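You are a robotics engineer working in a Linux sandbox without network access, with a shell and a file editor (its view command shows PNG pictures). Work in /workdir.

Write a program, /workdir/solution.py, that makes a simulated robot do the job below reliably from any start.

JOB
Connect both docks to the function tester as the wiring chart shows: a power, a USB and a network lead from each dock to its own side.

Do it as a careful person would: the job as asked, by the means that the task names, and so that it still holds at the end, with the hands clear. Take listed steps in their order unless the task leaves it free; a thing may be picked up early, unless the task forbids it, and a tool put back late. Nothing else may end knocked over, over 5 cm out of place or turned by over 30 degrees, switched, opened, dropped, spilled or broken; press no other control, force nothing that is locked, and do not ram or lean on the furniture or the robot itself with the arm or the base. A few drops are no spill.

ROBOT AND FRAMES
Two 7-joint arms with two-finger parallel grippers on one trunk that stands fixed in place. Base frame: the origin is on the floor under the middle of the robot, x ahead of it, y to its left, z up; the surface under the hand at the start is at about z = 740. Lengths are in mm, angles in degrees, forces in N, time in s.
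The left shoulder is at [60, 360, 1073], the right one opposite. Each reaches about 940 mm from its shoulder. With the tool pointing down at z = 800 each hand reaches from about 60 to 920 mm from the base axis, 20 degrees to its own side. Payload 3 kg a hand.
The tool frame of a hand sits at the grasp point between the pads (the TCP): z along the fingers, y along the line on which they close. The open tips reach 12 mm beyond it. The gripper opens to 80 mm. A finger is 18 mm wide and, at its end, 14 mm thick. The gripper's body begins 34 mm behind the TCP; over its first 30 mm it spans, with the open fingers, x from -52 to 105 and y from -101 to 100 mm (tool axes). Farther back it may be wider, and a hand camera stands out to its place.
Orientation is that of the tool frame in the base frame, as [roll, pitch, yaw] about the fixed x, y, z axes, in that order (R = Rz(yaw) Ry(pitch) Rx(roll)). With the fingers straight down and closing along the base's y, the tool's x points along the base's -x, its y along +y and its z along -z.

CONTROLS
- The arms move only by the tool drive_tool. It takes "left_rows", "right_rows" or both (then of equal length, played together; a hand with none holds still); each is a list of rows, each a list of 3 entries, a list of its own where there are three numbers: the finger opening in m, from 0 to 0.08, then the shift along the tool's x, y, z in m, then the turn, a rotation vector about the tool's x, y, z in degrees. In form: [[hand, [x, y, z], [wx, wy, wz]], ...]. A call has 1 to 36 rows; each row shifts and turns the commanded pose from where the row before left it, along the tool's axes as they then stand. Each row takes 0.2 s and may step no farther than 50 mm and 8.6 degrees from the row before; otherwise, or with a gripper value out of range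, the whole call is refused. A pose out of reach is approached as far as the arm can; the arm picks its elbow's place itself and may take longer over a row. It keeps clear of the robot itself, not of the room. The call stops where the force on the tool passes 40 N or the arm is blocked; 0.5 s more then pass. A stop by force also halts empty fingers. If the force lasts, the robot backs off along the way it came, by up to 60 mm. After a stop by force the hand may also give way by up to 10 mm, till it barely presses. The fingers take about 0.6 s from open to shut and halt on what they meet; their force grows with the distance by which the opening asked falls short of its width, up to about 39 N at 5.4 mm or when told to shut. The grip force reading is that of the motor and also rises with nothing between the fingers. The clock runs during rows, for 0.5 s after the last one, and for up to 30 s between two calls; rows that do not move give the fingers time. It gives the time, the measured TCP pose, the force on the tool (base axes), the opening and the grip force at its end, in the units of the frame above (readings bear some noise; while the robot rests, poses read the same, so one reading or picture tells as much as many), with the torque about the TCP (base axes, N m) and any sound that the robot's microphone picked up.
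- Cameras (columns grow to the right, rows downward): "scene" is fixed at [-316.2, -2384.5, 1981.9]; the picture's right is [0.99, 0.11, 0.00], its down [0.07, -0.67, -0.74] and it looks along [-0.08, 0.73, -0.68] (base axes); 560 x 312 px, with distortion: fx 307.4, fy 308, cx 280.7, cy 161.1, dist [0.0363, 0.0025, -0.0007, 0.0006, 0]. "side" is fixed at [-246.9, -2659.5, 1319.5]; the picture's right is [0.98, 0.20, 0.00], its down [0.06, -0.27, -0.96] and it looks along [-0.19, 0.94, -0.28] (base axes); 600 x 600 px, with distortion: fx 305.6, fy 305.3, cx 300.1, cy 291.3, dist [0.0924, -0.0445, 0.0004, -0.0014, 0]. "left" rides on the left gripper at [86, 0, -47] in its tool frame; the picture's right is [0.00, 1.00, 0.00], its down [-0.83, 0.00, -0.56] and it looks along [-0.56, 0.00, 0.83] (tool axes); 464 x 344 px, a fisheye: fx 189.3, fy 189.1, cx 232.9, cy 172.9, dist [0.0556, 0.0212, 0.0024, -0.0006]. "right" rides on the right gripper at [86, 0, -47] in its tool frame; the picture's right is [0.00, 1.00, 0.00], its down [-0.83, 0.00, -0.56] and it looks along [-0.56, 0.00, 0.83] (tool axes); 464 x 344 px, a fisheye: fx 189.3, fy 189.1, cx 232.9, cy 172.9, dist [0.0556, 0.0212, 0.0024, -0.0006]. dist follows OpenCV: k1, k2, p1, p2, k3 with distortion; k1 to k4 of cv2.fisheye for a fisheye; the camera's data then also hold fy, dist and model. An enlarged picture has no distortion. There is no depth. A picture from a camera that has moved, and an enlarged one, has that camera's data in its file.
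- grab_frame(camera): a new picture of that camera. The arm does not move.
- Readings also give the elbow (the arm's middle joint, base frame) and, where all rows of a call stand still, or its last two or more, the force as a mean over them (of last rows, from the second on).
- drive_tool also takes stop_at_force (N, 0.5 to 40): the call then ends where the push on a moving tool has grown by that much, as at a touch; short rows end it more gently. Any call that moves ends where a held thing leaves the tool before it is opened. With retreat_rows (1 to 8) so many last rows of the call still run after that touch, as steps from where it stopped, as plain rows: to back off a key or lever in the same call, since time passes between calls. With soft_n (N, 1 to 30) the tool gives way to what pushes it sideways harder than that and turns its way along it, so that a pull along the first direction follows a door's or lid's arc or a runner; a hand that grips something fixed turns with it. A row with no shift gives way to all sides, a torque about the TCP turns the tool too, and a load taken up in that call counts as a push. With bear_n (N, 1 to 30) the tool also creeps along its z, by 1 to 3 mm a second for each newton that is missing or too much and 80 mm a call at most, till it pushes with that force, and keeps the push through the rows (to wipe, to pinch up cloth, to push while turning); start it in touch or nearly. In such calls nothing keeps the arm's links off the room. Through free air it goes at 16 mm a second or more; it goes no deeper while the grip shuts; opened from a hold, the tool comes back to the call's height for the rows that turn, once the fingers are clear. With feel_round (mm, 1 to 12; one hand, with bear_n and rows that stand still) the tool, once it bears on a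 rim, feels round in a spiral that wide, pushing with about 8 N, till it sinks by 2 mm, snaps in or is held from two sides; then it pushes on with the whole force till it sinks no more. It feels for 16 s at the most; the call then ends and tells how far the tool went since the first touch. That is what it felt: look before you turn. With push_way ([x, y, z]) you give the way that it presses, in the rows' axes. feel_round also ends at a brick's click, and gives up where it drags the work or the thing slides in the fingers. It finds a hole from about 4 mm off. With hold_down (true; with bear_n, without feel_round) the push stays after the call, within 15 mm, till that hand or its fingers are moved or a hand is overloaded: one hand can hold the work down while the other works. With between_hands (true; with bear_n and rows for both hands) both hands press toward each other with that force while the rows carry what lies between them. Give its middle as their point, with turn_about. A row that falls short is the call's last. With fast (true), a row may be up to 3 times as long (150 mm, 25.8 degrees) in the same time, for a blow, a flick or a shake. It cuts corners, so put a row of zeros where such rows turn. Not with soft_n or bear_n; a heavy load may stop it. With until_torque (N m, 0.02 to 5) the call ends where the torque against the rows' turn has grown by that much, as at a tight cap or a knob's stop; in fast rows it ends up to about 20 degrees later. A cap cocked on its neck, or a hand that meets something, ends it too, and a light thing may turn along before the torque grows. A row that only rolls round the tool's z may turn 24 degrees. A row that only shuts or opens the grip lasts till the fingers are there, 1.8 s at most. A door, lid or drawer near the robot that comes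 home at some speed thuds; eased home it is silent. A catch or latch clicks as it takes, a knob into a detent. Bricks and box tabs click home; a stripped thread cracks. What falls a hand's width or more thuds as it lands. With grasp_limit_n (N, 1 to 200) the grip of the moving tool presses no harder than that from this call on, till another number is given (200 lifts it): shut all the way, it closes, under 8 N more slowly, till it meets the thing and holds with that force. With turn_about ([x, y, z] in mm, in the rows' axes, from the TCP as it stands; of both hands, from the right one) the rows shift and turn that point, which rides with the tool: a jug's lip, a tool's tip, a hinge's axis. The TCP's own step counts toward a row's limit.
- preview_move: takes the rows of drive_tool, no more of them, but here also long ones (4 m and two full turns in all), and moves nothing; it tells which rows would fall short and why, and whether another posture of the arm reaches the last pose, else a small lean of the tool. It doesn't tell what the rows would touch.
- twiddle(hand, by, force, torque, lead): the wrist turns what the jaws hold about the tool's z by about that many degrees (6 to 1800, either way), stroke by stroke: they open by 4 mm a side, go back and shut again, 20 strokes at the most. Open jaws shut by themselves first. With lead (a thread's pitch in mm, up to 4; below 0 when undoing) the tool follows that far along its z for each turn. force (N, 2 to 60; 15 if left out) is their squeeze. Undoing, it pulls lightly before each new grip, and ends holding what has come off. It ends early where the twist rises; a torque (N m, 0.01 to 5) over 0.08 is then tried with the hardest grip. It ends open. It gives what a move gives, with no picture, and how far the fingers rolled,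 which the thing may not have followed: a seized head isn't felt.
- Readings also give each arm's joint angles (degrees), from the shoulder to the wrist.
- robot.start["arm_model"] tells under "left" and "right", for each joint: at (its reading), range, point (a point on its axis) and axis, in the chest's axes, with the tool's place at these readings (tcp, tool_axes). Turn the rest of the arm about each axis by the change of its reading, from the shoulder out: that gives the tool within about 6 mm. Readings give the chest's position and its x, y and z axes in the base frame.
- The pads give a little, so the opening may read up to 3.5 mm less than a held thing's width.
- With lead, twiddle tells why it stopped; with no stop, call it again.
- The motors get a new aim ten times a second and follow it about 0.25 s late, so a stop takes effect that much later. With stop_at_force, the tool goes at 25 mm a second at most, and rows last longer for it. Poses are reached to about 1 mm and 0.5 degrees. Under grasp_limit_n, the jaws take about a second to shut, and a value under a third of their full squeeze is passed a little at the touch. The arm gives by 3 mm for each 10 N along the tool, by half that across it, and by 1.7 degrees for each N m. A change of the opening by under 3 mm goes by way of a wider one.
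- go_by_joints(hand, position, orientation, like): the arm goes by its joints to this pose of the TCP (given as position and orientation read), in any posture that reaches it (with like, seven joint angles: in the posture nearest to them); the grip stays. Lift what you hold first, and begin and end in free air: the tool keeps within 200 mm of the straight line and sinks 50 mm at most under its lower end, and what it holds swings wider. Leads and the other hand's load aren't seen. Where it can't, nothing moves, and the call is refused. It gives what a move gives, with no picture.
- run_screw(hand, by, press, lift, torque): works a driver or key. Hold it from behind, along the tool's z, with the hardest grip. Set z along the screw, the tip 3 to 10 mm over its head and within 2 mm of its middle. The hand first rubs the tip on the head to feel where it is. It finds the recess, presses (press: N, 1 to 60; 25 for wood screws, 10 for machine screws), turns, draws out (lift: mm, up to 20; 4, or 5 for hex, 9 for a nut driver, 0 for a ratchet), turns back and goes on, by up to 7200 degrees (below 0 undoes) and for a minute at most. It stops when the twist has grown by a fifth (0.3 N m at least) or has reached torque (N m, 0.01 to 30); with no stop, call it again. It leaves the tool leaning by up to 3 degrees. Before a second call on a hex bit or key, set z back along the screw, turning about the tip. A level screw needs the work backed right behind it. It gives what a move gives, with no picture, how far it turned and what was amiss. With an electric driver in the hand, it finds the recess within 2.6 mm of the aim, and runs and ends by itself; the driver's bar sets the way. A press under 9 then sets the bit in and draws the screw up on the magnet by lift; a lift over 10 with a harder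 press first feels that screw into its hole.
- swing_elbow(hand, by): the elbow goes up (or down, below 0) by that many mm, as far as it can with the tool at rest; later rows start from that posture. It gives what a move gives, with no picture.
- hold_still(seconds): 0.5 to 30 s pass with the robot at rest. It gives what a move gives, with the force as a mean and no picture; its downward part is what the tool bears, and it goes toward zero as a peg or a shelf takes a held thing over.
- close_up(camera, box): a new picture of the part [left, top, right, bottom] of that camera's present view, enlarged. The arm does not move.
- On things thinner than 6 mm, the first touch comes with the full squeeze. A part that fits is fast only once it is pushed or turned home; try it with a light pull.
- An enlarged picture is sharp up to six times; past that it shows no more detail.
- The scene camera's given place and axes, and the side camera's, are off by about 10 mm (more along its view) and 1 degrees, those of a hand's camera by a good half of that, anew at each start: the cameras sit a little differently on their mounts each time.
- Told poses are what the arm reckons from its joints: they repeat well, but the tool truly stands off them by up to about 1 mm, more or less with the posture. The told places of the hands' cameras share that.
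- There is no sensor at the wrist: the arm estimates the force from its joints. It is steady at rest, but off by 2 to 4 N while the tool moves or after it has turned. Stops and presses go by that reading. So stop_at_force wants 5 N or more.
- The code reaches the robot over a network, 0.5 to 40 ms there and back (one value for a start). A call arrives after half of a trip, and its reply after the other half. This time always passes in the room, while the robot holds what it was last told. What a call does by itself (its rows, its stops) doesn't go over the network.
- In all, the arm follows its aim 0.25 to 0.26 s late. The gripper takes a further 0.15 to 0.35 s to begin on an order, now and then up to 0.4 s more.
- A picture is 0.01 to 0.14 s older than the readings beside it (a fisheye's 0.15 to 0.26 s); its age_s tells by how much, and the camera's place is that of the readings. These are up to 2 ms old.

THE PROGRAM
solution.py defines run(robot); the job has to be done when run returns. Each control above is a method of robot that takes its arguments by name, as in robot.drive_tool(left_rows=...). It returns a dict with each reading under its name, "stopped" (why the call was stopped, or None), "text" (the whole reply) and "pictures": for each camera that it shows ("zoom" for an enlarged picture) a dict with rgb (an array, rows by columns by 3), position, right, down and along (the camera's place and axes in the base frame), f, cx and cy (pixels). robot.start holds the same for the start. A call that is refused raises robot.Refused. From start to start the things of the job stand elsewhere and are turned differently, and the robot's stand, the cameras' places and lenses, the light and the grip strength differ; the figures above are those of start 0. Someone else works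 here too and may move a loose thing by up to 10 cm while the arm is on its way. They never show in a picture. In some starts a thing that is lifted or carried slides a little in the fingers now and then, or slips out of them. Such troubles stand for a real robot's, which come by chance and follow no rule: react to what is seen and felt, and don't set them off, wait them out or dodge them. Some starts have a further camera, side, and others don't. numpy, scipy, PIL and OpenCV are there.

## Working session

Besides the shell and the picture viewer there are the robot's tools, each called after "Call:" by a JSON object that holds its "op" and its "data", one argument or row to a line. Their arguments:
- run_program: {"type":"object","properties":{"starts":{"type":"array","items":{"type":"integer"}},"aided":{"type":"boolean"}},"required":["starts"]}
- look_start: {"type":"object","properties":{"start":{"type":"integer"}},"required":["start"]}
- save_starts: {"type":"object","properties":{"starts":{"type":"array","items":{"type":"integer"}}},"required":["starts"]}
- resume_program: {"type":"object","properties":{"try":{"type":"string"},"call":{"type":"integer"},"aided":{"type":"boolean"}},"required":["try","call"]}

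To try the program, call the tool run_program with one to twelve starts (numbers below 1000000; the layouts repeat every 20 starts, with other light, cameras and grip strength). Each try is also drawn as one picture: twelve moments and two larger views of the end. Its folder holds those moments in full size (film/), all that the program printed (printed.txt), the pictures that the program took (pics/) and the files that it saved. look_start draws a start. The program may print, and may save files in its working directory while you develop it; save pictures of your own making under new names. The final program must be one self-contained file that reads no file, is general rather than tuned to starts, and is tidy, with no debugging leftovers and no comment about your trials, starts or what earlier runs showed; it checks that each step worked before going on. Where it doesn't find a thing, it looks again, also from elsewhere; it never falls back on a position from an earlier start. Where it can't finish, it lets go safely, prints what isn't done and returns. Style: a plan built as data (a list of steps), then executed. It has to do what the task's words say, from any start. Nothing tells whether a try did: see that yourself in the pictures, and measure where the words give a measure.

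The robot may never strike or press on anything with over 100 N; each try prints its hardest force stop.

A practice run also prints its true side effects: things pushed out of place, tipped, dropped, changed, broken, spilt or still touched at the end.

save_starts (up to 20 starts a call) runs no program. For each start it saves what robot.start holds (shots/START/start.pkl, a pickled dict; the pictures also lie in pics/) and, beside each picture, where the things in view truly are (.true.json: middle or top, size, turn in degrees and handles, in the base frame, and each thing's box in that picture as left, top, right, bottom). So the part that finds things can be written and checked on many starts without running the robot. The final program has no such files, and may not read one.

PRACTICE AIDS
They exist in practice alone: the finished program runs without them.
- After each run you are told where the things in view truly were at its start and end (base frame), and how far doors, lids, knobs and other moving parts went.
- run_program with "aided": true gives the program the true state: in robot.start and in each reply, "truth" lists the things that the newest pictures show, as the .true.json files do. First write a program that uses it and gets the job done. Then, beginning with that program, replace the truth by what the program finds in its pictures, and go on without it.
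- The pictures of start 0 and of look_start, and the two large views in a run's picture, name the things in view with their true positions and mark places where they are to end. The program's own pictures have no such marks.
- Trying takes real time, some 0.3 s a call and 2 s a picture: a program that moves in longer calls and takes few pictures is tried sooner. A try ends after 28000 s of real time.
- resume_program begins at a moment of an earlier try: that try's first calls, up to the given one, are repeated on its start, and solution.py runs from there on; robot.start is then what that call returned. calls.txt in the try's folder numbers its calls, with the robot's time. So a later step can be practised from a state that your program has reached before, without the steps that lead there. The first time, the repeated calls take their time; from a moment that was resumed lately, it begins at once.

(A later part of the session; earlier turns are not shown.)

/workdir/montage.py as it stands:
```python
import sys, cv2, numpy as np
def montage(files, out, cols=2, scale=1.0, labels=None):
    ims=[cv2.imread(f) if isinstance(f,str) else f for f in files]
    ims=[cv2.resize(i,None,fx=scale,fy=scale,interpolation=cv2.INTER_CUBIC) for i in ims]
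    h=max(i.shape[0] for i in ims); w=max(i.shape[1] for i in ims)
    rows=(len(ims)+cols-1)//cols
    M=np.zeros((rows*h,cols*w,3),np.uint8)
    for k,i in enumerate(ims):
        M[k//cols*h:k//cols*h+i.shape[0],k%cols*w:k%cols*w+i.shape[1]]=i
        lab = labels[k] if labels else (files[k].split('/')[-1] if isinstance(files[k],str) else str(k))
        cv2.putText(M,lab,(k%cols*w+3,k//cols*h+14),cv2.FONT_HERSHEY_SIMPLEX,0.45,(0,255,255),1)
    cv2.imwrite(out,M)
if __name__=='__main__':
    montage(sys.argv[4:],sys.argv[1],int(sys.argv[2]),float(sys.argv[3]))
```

View /workdir/v/a.png

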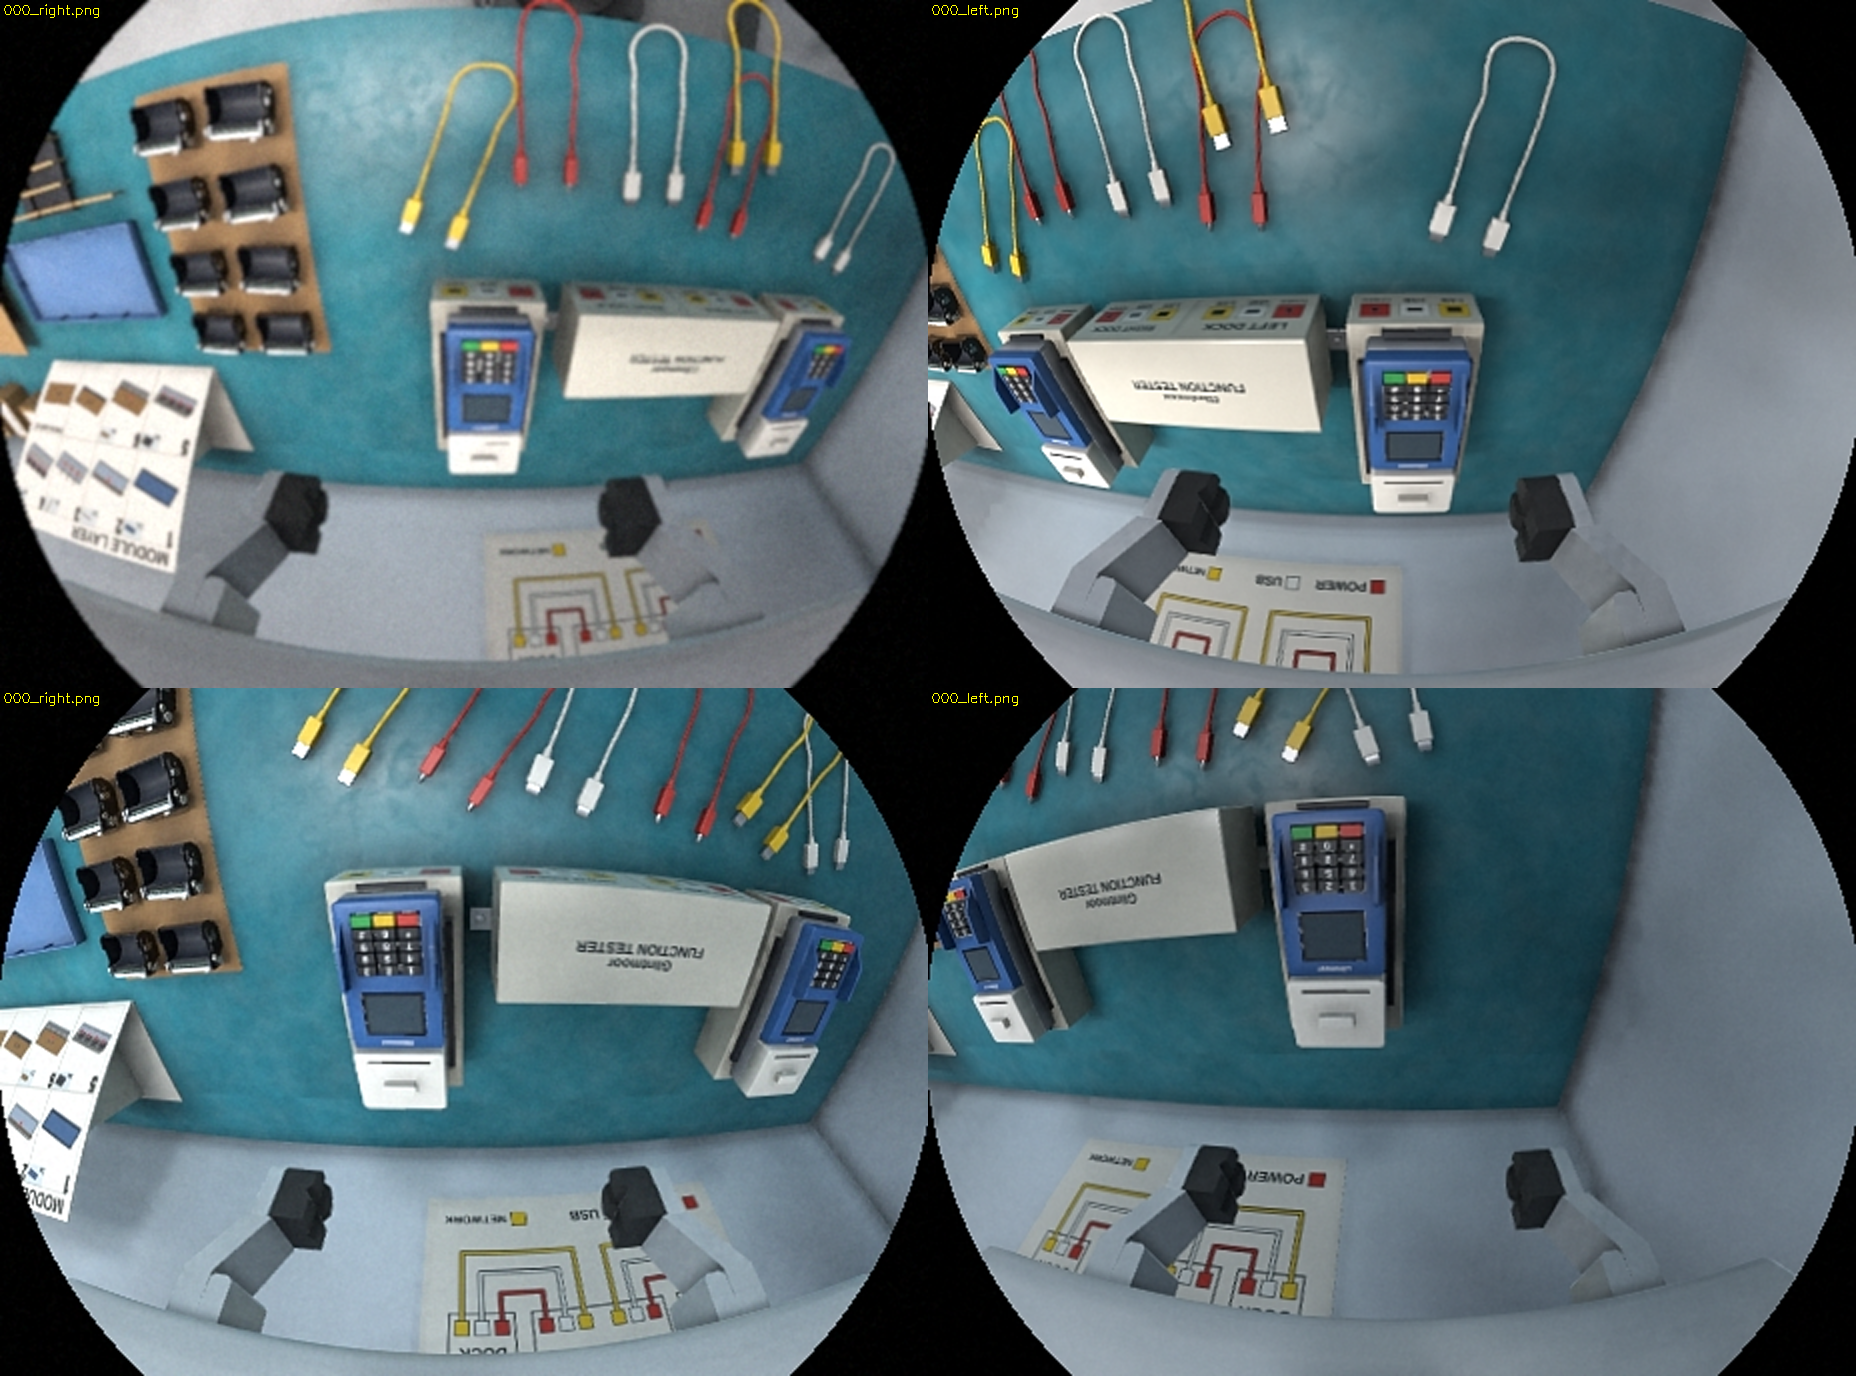

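View /workdir/v/b.png

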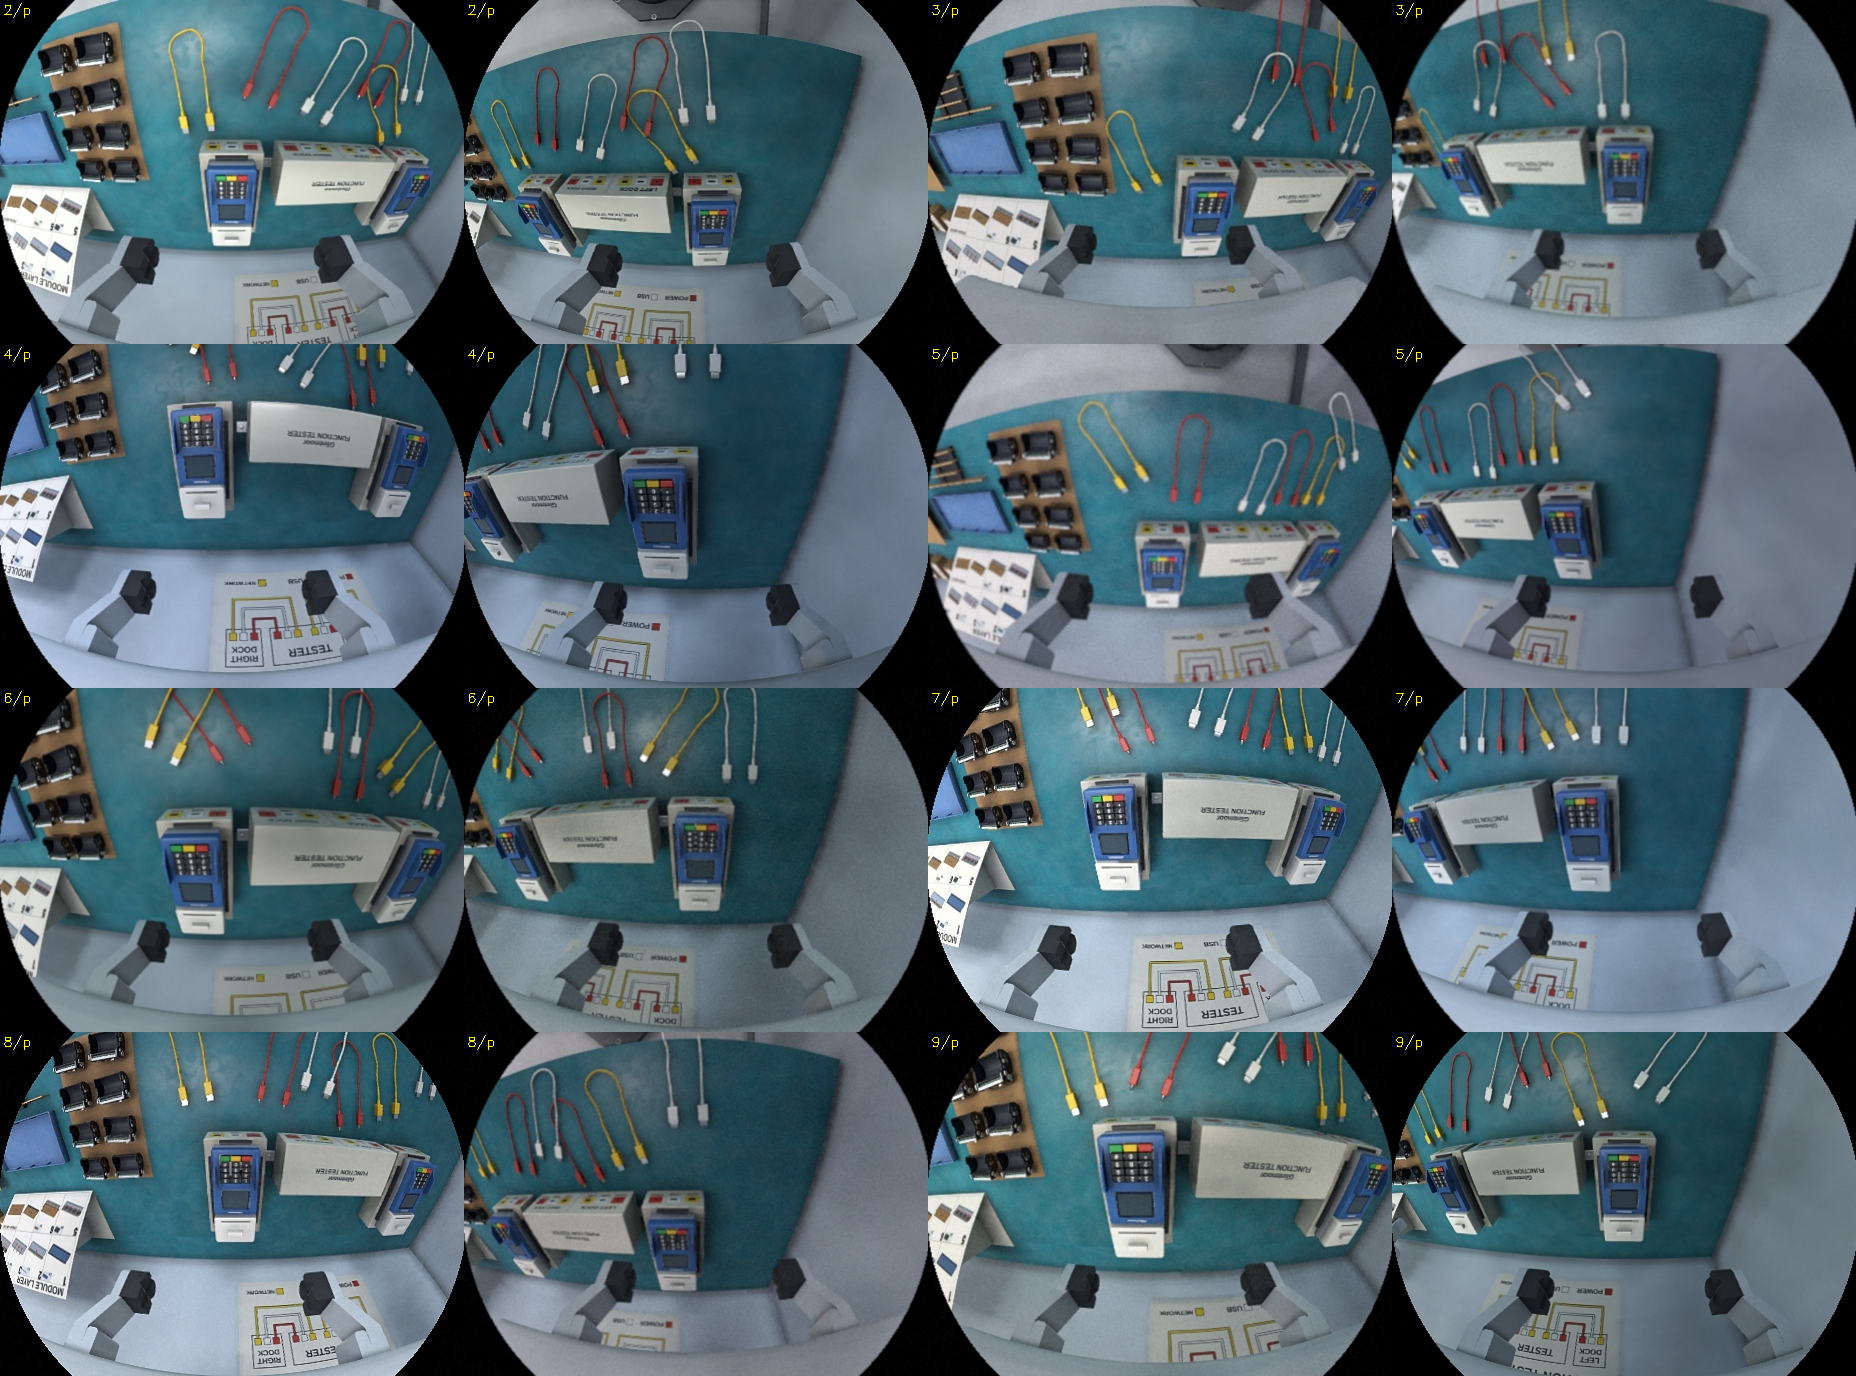

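View /workdir/v/c.png

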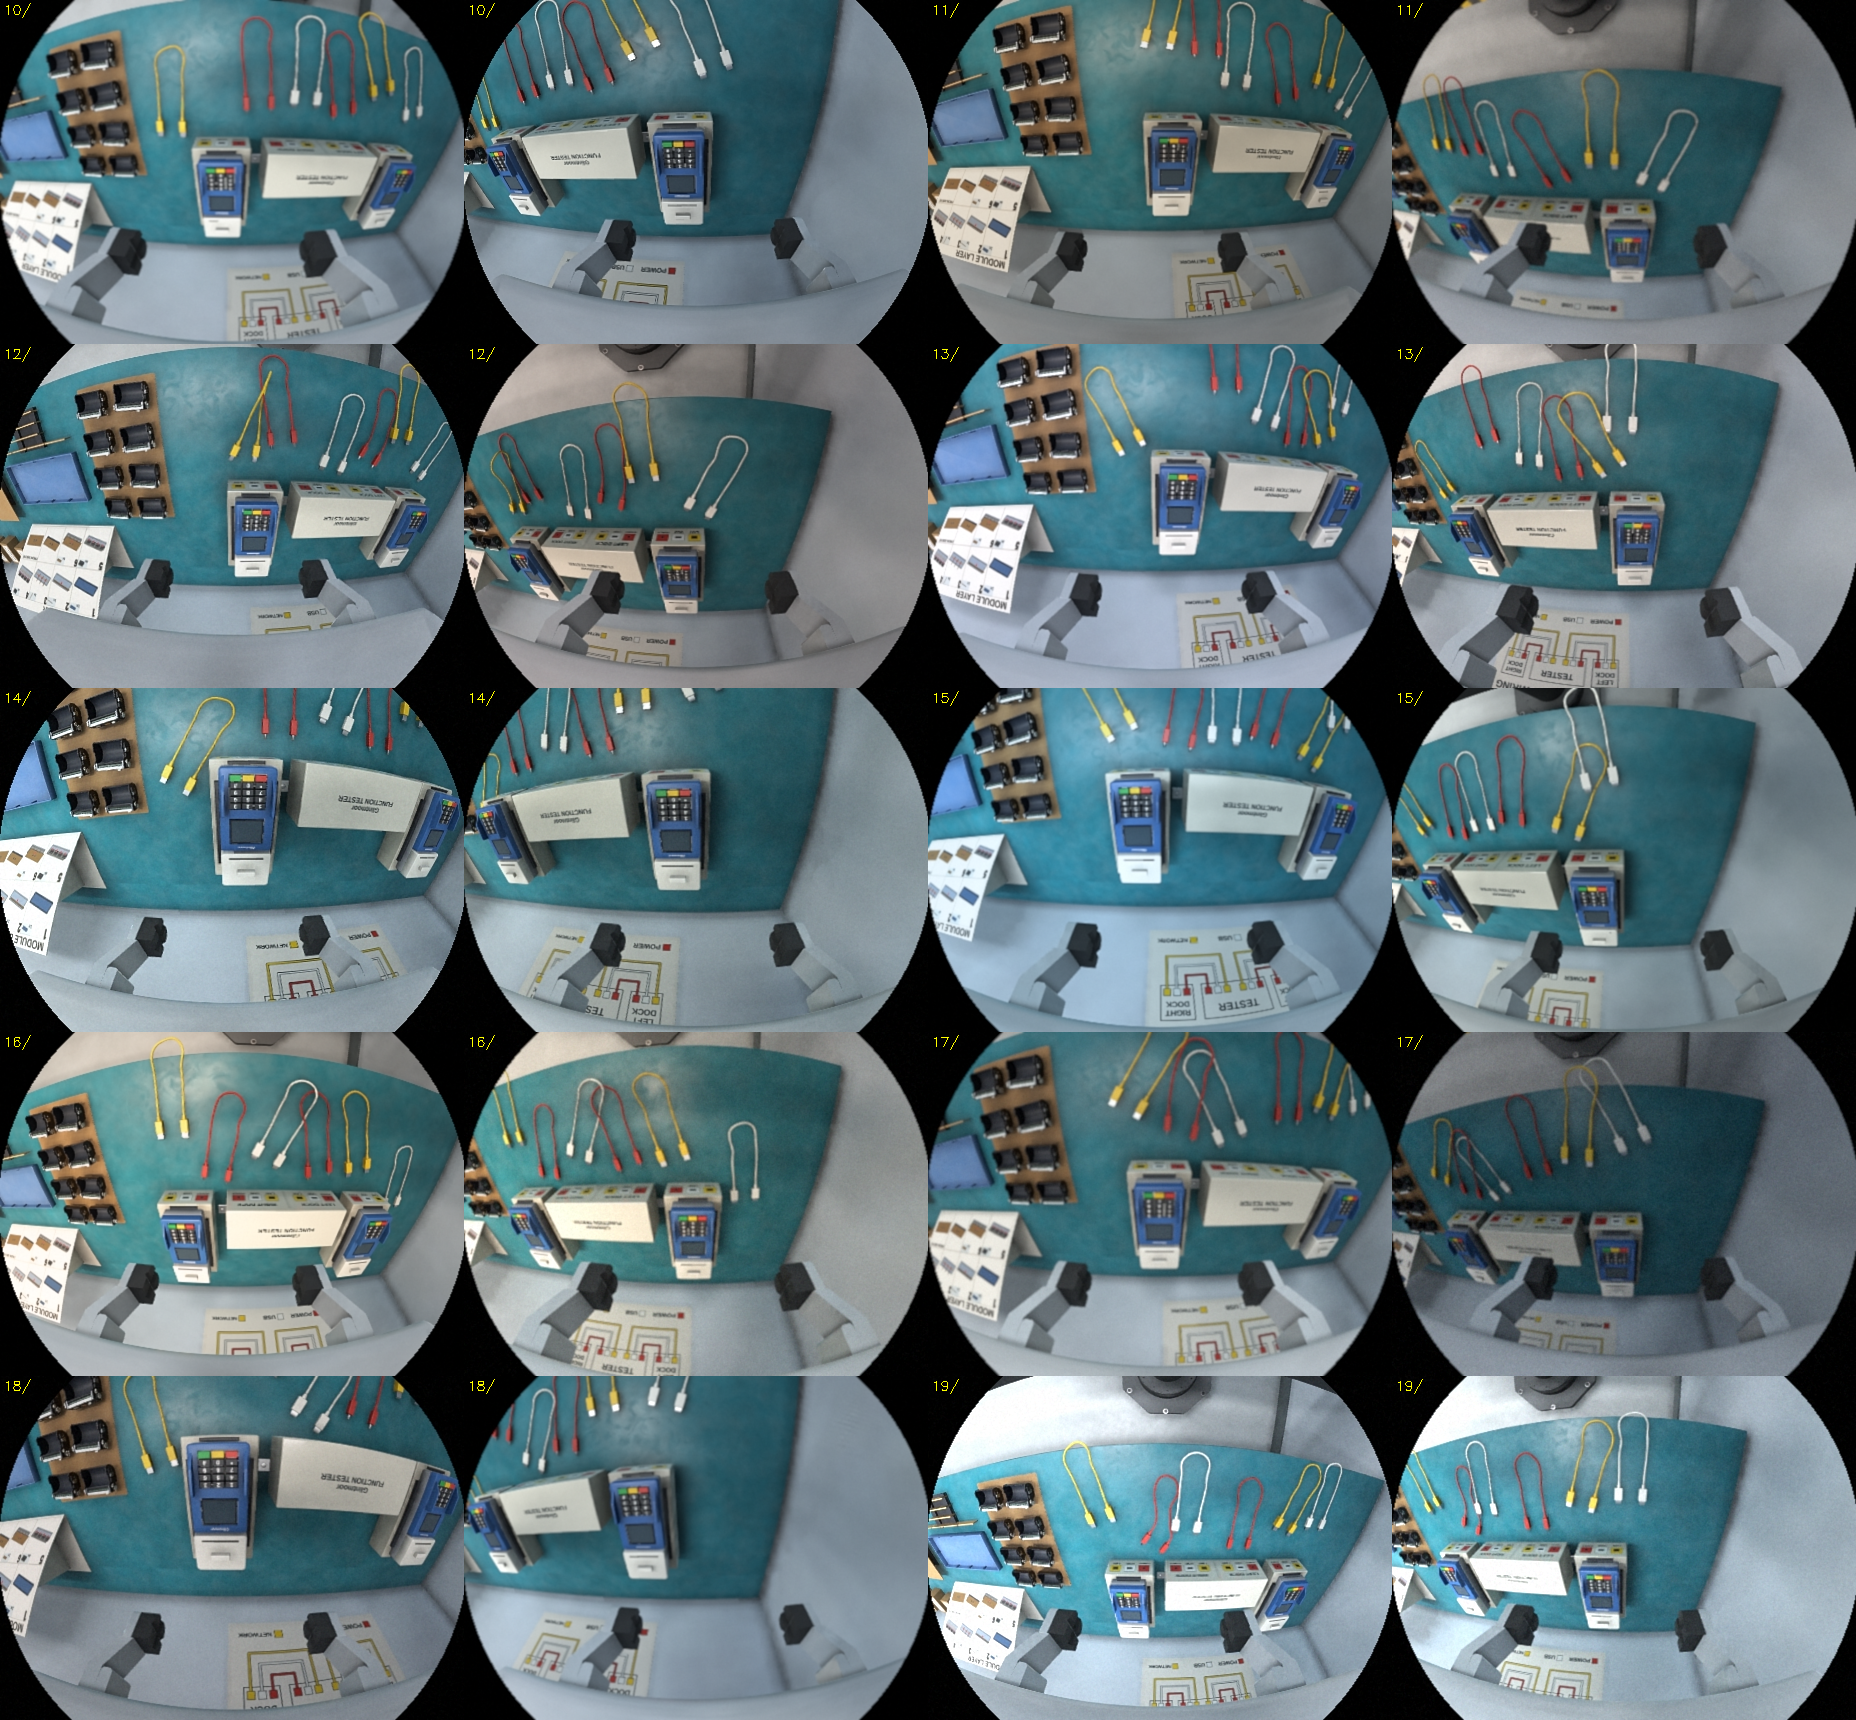

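```bash
cd /workdir; cat > base.py <<'E'
import numpy as np, cv2, pickle, time
from scipy.spatial.transform import Rotation as Rot

def rot(rpy): return Rot.from_euler('xyz', rpy, degrees=True).as_matrix()
def tool(yaw=0., tilt=0., roll=0.):
    return Rot.from_euler('z', yaw, degrees=True).as_matrix() @ Rot.from_euler('x', roll, degrees=True).as_matrix() @ Rot.from_euler('y', -tilt, degrees=True).as_matrix() @ np.diag([-1., 1., -1.])
class Arm:
    def __init__(s, robot, hand):
        s.robot, s.hand = robot, hand
        s.open = robot.start[hand+'_width']/1000 if robot.start[hand+'_finger_force']<3 else 0.
        s.open=min(s.open,0.08)
        s.take(robot.start)
    def take(s, r):
        s.r = r
        s.p = np.array(r[s.hand+'_position'], float); s.R = rot(r[s.hand+'_orientation'])
        s.F = np.array(r[s.hand+'_contact_force'], float)
        return r
    def rows(s, p, R, step=40., turn=8., p0=None, R0=None):
        p0 = s.p if p0 is None else p0; R0 = s.R if R0 is None else R0
        w = Rot.from_matrix(R0.T @ R).as_rotvec()
        d = np.array(p, float) - p0
        n = max(1, int(np.ceil(max(np.linalg.norm(d)/step, np.degrees(np.linalg.norm(w))/turn))))
        out = []
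        for i in range(n):
            Ri = R0 @ Rot.from_rotvec(w*i/n).as_matrix()
            out.append([s.open, (Ri.T @ d/n/1000).tolist(), np.degrees(w/n).tolist()])
        return out
    def drive(s, rows, **k):
        for i in range(0, len(rows), 36):
            r = s.take(s.robot.drive_tool(**{s.hand+'_rows': rows[i:i+36]}, **k))
            if r['stopped']: break
        return r
    def go(s, p, R=None, step=40., turn=8., **k):
        R = s.R if R is None else R
        r = s.drive(s.rows(p, R, step, turn), **k)
        print(s.hand, 'go', np.round(p,1), '->', s.p, 'rot err', round(np.degrees(Rot.from_matrix(s.R.T@R).magnitude()),2), 'F', s.F, r['stopped'], r[s.hand+'_joint angles'])
        return r
    def grip(s, w, **k):
        s.open = w/1000
        r = s.drive([[s.open,[0,0,0],[0,0,0]]], **k)
        print(s.hand,'grip',w,'->',r[s.hand+'_width'],r[s.hand+'_finger_force'],s.F)
        return r
    def look(s): return s.robot.grab_frame(camera=s.hand)['pictures'][s.hand]
    def zoom(s, box): return s.robot.close_up(camera=s.hand, box=box)['pictures']['zoom']
E
cat > e1.py <<'E'
def run(robot):
    L=Arm(robot,'left'); R=Arm(robot,'right')
    print(robot.start.get('truth'))
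    r=R.go([450,-350,1100],tool())
    print(r['text']); print(r.keys()); print(r.get('pictures',{}).keys())
    L.go([450,80,1100],tool(0,45))
    L.look(); z=L.zoom([132,60,332,260]); print({k:(v if k!='rgb' else v.shape) for k,v in z.items()})
    L.go([450,50,900],tool(0,20))
    L.look(); L.zoom([132,60,332,260])
    L.go([500,30,830],tool(0,20))
    L.look(); L.zoom([132,60,332,260]); L.zoom([192,130,272,210])
    L.go([500,200,830],tool(0,20))
    L.look(); L.zoom([132,60,332,260])
    L.go([450,200,950],tool(0,0))
    L.grip(12)
    L.look()
    R.go([450,-100,950],tool(90,56))
    R.look(); R.zoom([132,60,332,260])
    L.go([450,200,950],tool(-90,0))
    R.look(); R.zoom([132,60,332,260])
E
cat base.py e1.py > solution.py
```

```text
(no output)
```

Call:
{"op": "run_program", "data": {
  "starts": [0],
  "aided": true
}}

```text
start 0: the program ran to its end; ended at 17 s after 23 calls; force stops 0; side effects: none; picture: runs/003_start0/film.png
truly, at the start (base frame, mm): power lead middle [387.0, 74.0, 743.0]; power plug middle [489.0, 91.0, 746.0], turned -95.0 degrees; power plug middle [485.0, 40.0, 746.0], turned -95.0 degrees; usb lead middle [414.0, 306.0, 742.0]; usb plug middle [517.0, 305.0, 744.0], turned -105.0 degrees; usb plug middle [503.0, 255.0, 744.0], turned -105.0 degrees; network lead middle [306.0, 71.0, 742.0]; network plug middle [401.0, 114.0, 747.0], turned -80.0 degrees; network plug middle [410.0, 63.0, 747.0], turned -80.0 degrees; power lead middle [353.0, -157.0, 743.0]; power plug middle [452.0, -128.0, 746.0], turned -88.0 degrees; power plug middle [454.0, -180.0, 746.0], turned -88.0 degrees; usb lead middle [360.0, -41.0, 742.0]; usb plug middle [457.0, -6.0, 744.0], turned -85.0 degrees; usb plug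 middle [462.0, -58.0, 744.0], turned -85.0 degrees; network lead middle [414.0, -232.0, 743.0]
truly, at the end (base frame, mm): power lead middle [387.0, 74.0, 743.0]; power plug middle [489.0, 91.0, 746.0], turned -95.0 degrees; power plug middle [485.0, 40.0, 746.0], turned -95.0 degrees; usb lead middle [414.0, 306.0, 742.0]; usb plug middle [517.0, 305.0, 744.0], turned -105.0 degrees; usb plug middle [503.0, 255.0, 744.0], turned -105.0 degrees; network lead middle [306.0, 71.0, 742.0]; network plug middle [401.0, 114.0, 747.0], turned -80.0 degrees; network plug middle [410.0, 63.0, 747.0], turned -80.0 degrees; power lead middle [353.0, -157.0, 743.0]; power plug middle [452.0, -128.0, 746.0], turned -88.0 degrees; power plug middle [454.0, -180.0, 746.0], turned -88.0 degrees; usb lead middle [360.0, -41.0, 742.0]; usb plug middle [457.0, -6.0, 744.0], turned -85.0 degrees; usb plug middle [462.0, -58.0, 744.0], turned -85.0 degrees; network lead middle [414.0, -232.0, 743.0]
 err 0.17 F [-1.9  1.3  1.9] None [2.3, -29.1, -0.8, 143.4, -0.3, 65.8, 1.8]
clock: 1.4
left_position: [499.8, 204.6, 1030.8]
left_orientation: [180.0, -0.1, -180.0]
left_contact_force: [0.0, -0.5, -0.3]
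left_torque: [0.12, 0.02, 0.15]
left_width: 80.0
left_finger_force: 0.0
left_joint angles: [13.2, -11.1, 6.1, 137.4, 1.5, 53.8, 18.3]
left_elbow: [76.9, 346.9, 1399.0]
right_position: [450.3, -349.8, 1099.5]
right_orientation: [179.9, -0.1, 179.9]
right_contact_force: [-1.9, 1.3, 1.9]
right_torque: [-0.14, -0.2, -0.01]
right_width: 80.0
right_finger_force: 0.0
right_joint angles: [2.3, -29.1, -0.8, 143.4, -0.3, 65.8, 1.8]
right_elbow: [-20.9, -364.2, 1388.9]
right joints allow a turn about the tool's z of: [170.0, -270.0]
chest position: [-0.0, 0.1, 1073.0]
chest axes: [[1.0, 0.0, -0.0001], [0.0, 1.0, -0.0002], [0.0001, 0.0002, 1.0]]
dict_keys(['stopped', 'text', 'clock', 'left_position', 'left_orientation', 'left_contact_force', 'left_torque', 'left_width', 'left_finger_force', 'left_joint angles', 'left_elbow', 'right_position', 'right_orientation', 'right_contact_force', 'right_torque', 'right_width', 'right_finger_force', 'right_joint angles', 'right_elbow', "right joints allow a turn about the tool's z of", 'chest position', 'chest axes', 'truth', 'pictures'])
dict_keys([])
left go [ 450   80 1100] -> [ 449.8   78.7 1100. ] rot err 0.29 F [-0.6  1.  -1.7] None [0.1, -31.6, 37.9, 153.2, -27.2, 18.2, 63.5]
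{'position': array([ 355.4,   78.4, 1071.9]), 'right': array([-0.0034,  1.    , -0.0017]), 'down': array([0.1875, 0.0023, 0.9822]), 'along': array([ 0.9822,  0.0031, -0.1875]), 'f': 363.8, 'cx': 234.3, 'cy': 266.3, 'age_s': 0.197, 'rgb': (464, 464, 3)}
left go [450  50 900] -> [450.2  50.9 900.2] rot err 0.1 F [-1.1  1.4 -1.2] None [-16.2, 9.6, 52.4, 143.2, -54.6, 23.3, 84.2]
left go [500  30 830] -> [499.8  30.1 829.1] rot err 0.22 F [ 0.1  1.3 -0.9] None [-4.8, 29.4, 39.4, 129.4, -75.1, 28.4, 96.5]
left go [500 200 830] -> [501.4 201.1 830.2] rot err 0.4 F [ 0.  -0.6 -0.4] None [-20.6, 18.5, 31.4, 143.2, -86.7, 12.0, 91.9]
left go [450 200 950] -> [448.7 199.  949.7] rot err 0.59 F [ 0.9  0.3 -0.1] None [-29.8, -17.5, 54.1, 150.3, 21.6, 41.6, 6.5]
left grip 12 -> 11.9 0.0 [ 0.4  1.  -0.5]
right go [ 450 -100  950] -> [ 449.9 -100.5  950.4] rot err 0.54 F [ 0.6 -0.4  1.2] None [76.0, -4.2, -54.8, 148.4, 83.2, 47.6, -137.7]
left go [450 200 950] -> [450.4 200.1 949.6] rot err 0.33 F [ 4.2 -1.3 -7.6] None [-13.7, -12.9, 37.0, 150.3, 12.0, 40.5, -76.8]
```

```bash
cd /workdir; ls runs/003_start0 runs/003_start0/*/; cat runs/003_start0/calls.txt | cut -c1-200; head -c 600 runs/003_start0/printed.txt; python3 montage.py v/a.png 4 1 $(ls runs/003_start0/pics/*.png | grep -v 000_)
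```

```text
runs/003_start0:
calls.txt
film
film.png
pics
printed.txt
solution.py

runs/003_start0/film/:
00_0s.png
01_0s.png
02_5s.png
03_5s.png
04_5s.png
05_11s.png
06_11s.png
07_17s.png
08_17s.png
09_17s.png
10_17s.png
11_17s.png

runs/003_start0/pics/:
000_left.json
000_left.png
000_right.json
000_right.png
000_scene.json
000_scene.png
000_side.json
000_side.png
003_left.json
003_left.png
004_zoom.json
004_zoom.png
006_left.json
006_left.png
007_zoom.json
007_zoom.png
010_left.json
010_left.png
011_zoom.json
011_zoom.png
012_zoom.json
012_zoom.png
014_left.json
014_left.png
015_zoom.json
015_zoom.png
019_left.json
019_left.png
021_right.json
021_right.png
022_zoom.json
022_zoom.png
025_right.json
025_right.png
026_zoom.json
026_zoom.png
1 1.4 s drive_tool
2 3.2 s drive_tool
3 3.2 s grab_frame
4 3.2 s close_up
5 5.0 s drive_tool
6 5.0 s grab_frame
7 5.0 s close_up
8 6.1 s drive_tool
9 6.2 s grab_frame
10 6.2 s close_up
11 6.2 s close_up
12 7.7 s drive_tool
13 7.7 s grab_frame
14 7.8 s close_up
15 9.6 s drive_tool
16 11.1 s drive_tool
17 11.2 s grab_frame
18 14.3 s drive_tool
19 14.3 s grab_frame
20 14.3 s close_up
21 17.2 s drive_tool
22 17.3 s grab_frame
23 17.3 s close_up
[{'name': 'power lead', 'centre': [387.0, 74.0, 743.0], 'corners': [[327.0, 57.0, 742.0], [463.0, 41.0, 746.0], [468.0, 93.0, 746.0], [327.0, 92.0, 742.0]], 'top_z': 746.0}, {'name': 'power plug', 'centre': [489.0, 91.0, 746.0], 'size': [12.0, 12.0, 46.0], 'yaw': -95.0, 'tilt': 90, 'foot_top_z': [740.0, 752.0]}, {'name': 'power plug', 'centre': [485.0, 40.0, 746.0], 'size': [12.0, 12.0, 46.0], 'yaw': -95.0, 'tilt': 90, 'foot_top_z': [740.0, 752.0]}, {'name': 'usb lead', 'centre': [414.0, 306.0, 742.0], 'corners': [[353.0, 295.0, 742.0], [483.0, 260.0, 744.0], [497.0, 310.0, 744.0], [360.0, 339
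```

View /workdir/v/a.png

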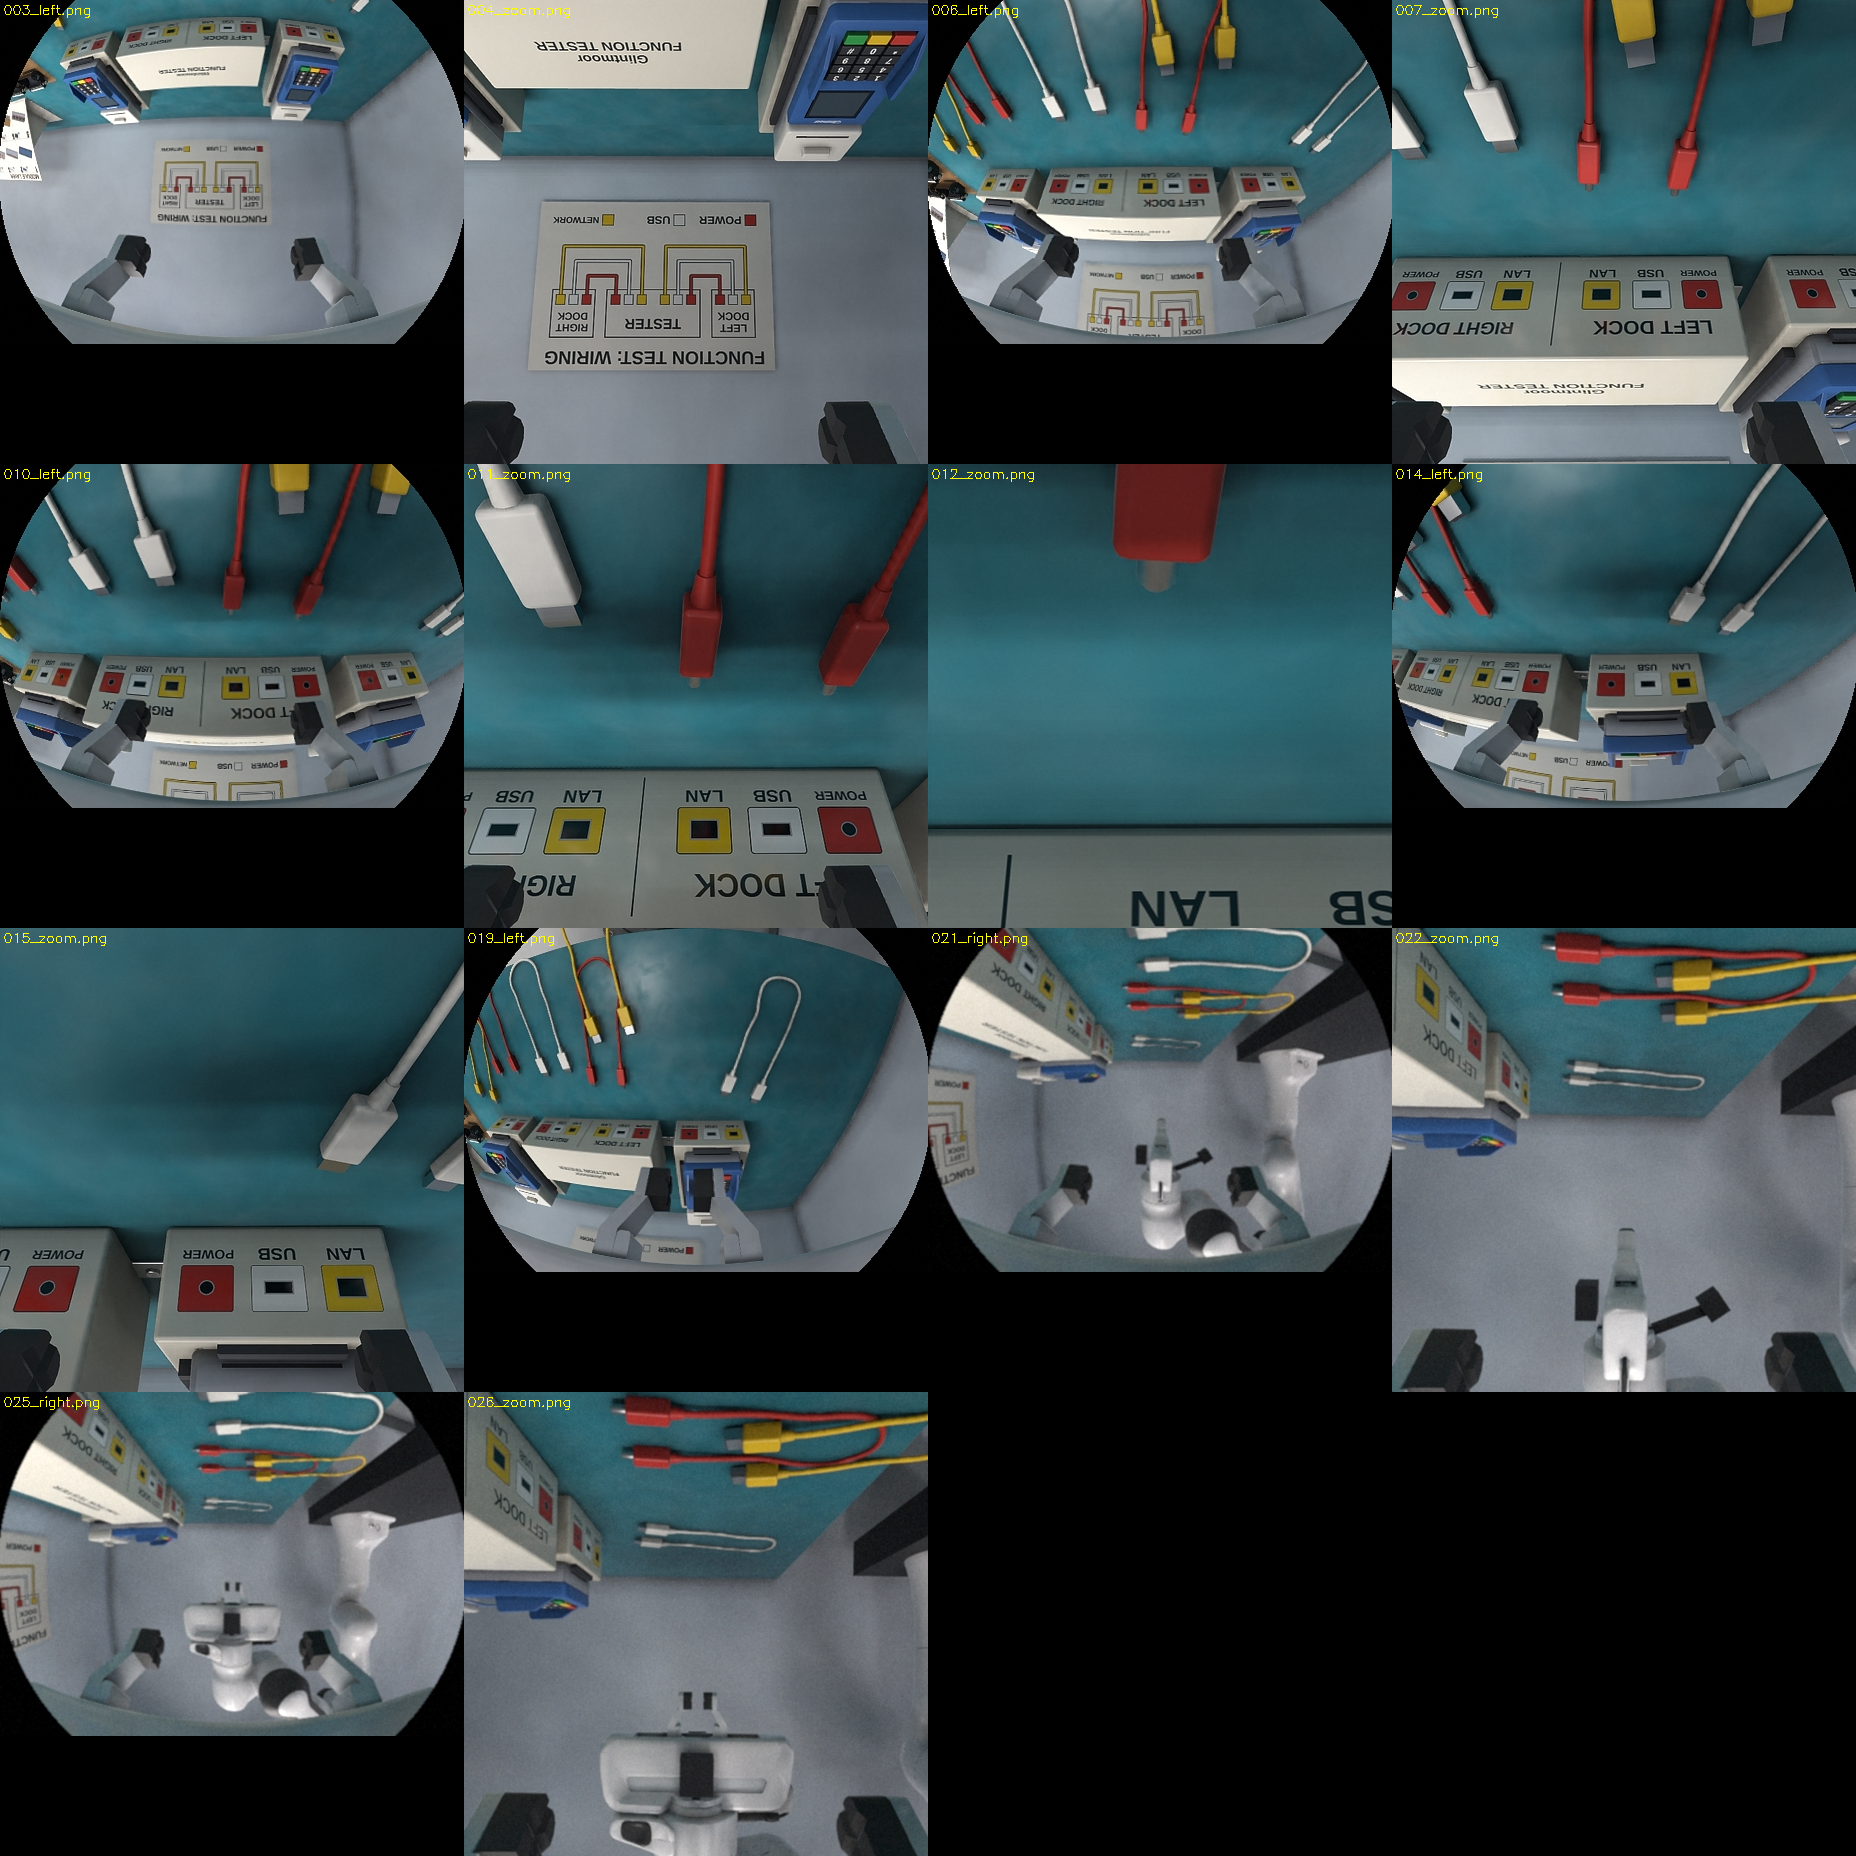

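View /workdir/runs/003_start0/film.png

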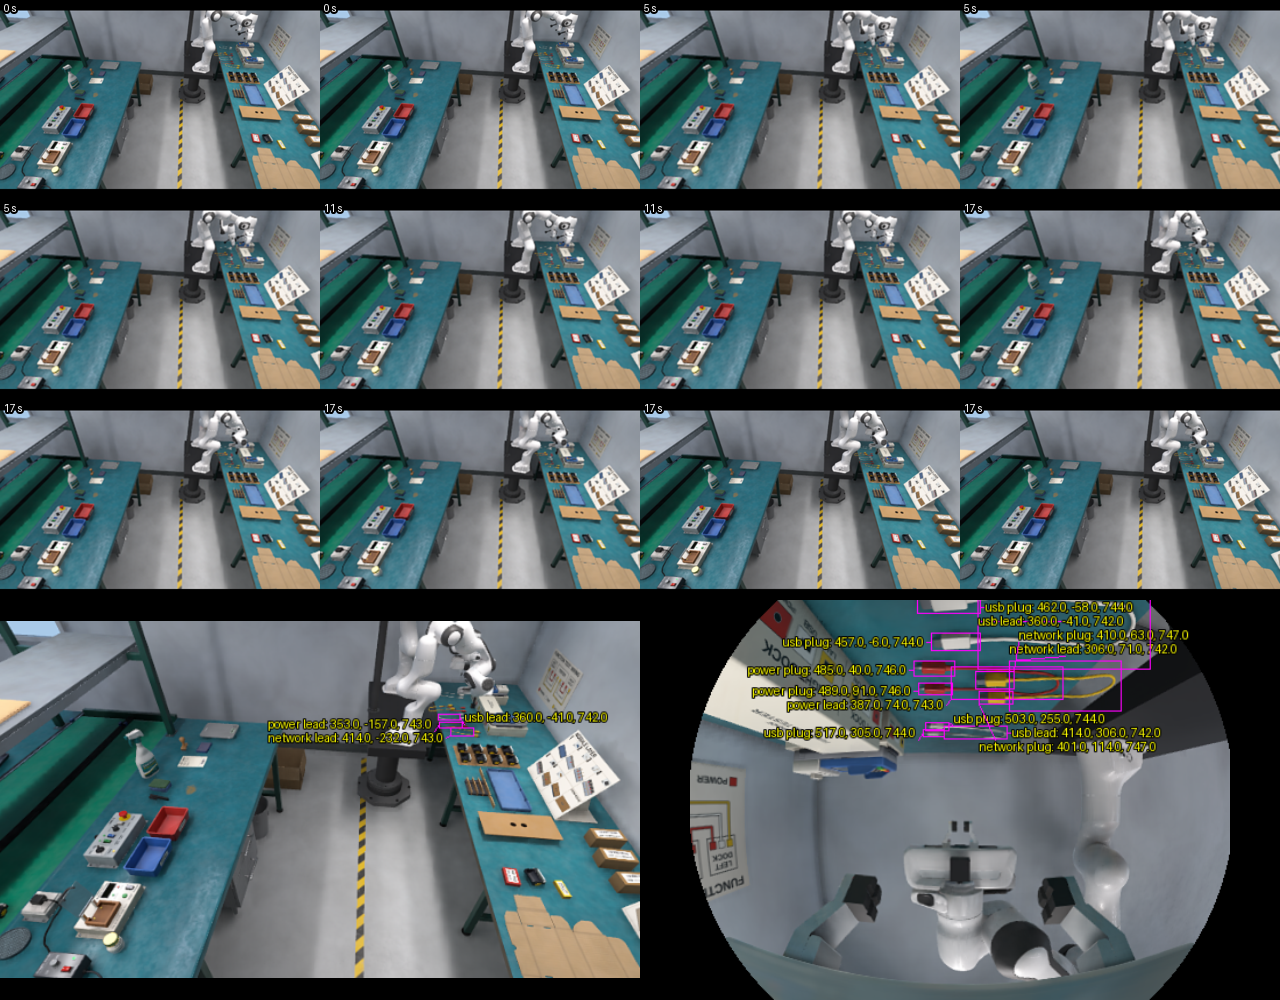

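```bash
cd /workdir; P=runs/003_start0/pics; python3 montage.py v/a.png 2 2 $P/007_zoom.png $P/011_zoom.png $P/015_zoom.png $P/022_zoom.png; for i in 007 011 012 015 022 026; do cat $P/${i}_zoom.json; echo; done
```

```text
{"position": [353.7, 51.4, 914.7], "right": [-0.0029, 1.0, 0.0022], "down": [0.5867, -0.0001, 0.8098], "along": [0.8098, 0.0036, -0.5867], "f": 363.8, "cx": 234.3, "cy": 266.3, "age_s": 0.219}
{"position": [402.8, 30.7, 843.8], "right": [-0.0028, 1.0, 0.0024], "down": [0.5874, -0.0003, 0.8093], "along": [0.8093, 0.0037, -0.5874], "f": 363.8, "cx": 234.3, "cy": 266.3, "age_s": 0.217}
{"position": [402.8, 30.7, 843.7], "right": [-0.0028, 1.0, 0.0022], "down": [0.5874, -0.0002, 0.8093], "along": [0.8093, 0.0036, -0.5874], "f": 1069.4, "cx": 237.2, "cy": 249.2, "age_s": 0.204}
{"position": [404.2, 201.8, 844.6], "right": [0.0044, 1.0, 0.0003], "down": [0.5855, -0.0028, 0.8107], "along": [0.8107, -0.0033, -0.5855], "f": 363.8, "cx": 234.3, "cy": 266.3, "age_s": 0.192}
{"position": [450.7, -187.6, 906.5], "right": [-1.0, -0.0015, -0.0057], "down": [-0.0057, -0.0018, 1.0], "along": [-0.0015, 1.0, 0.0017], "f": 363.8, "cx": 234.3, "cy": 266.3, "age_s": 0.206}
{"position": [450.4, -187.9, 906.4], "right": [-1.0, 0.0002, -0.0034], "down": [-0.0034, -0.002, 1.0], "along": [0.0002, 1.0, 0.0021], "f": 363.8, "cx": 234.3, "cy": 266.3, "age_s": 0.214}
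```

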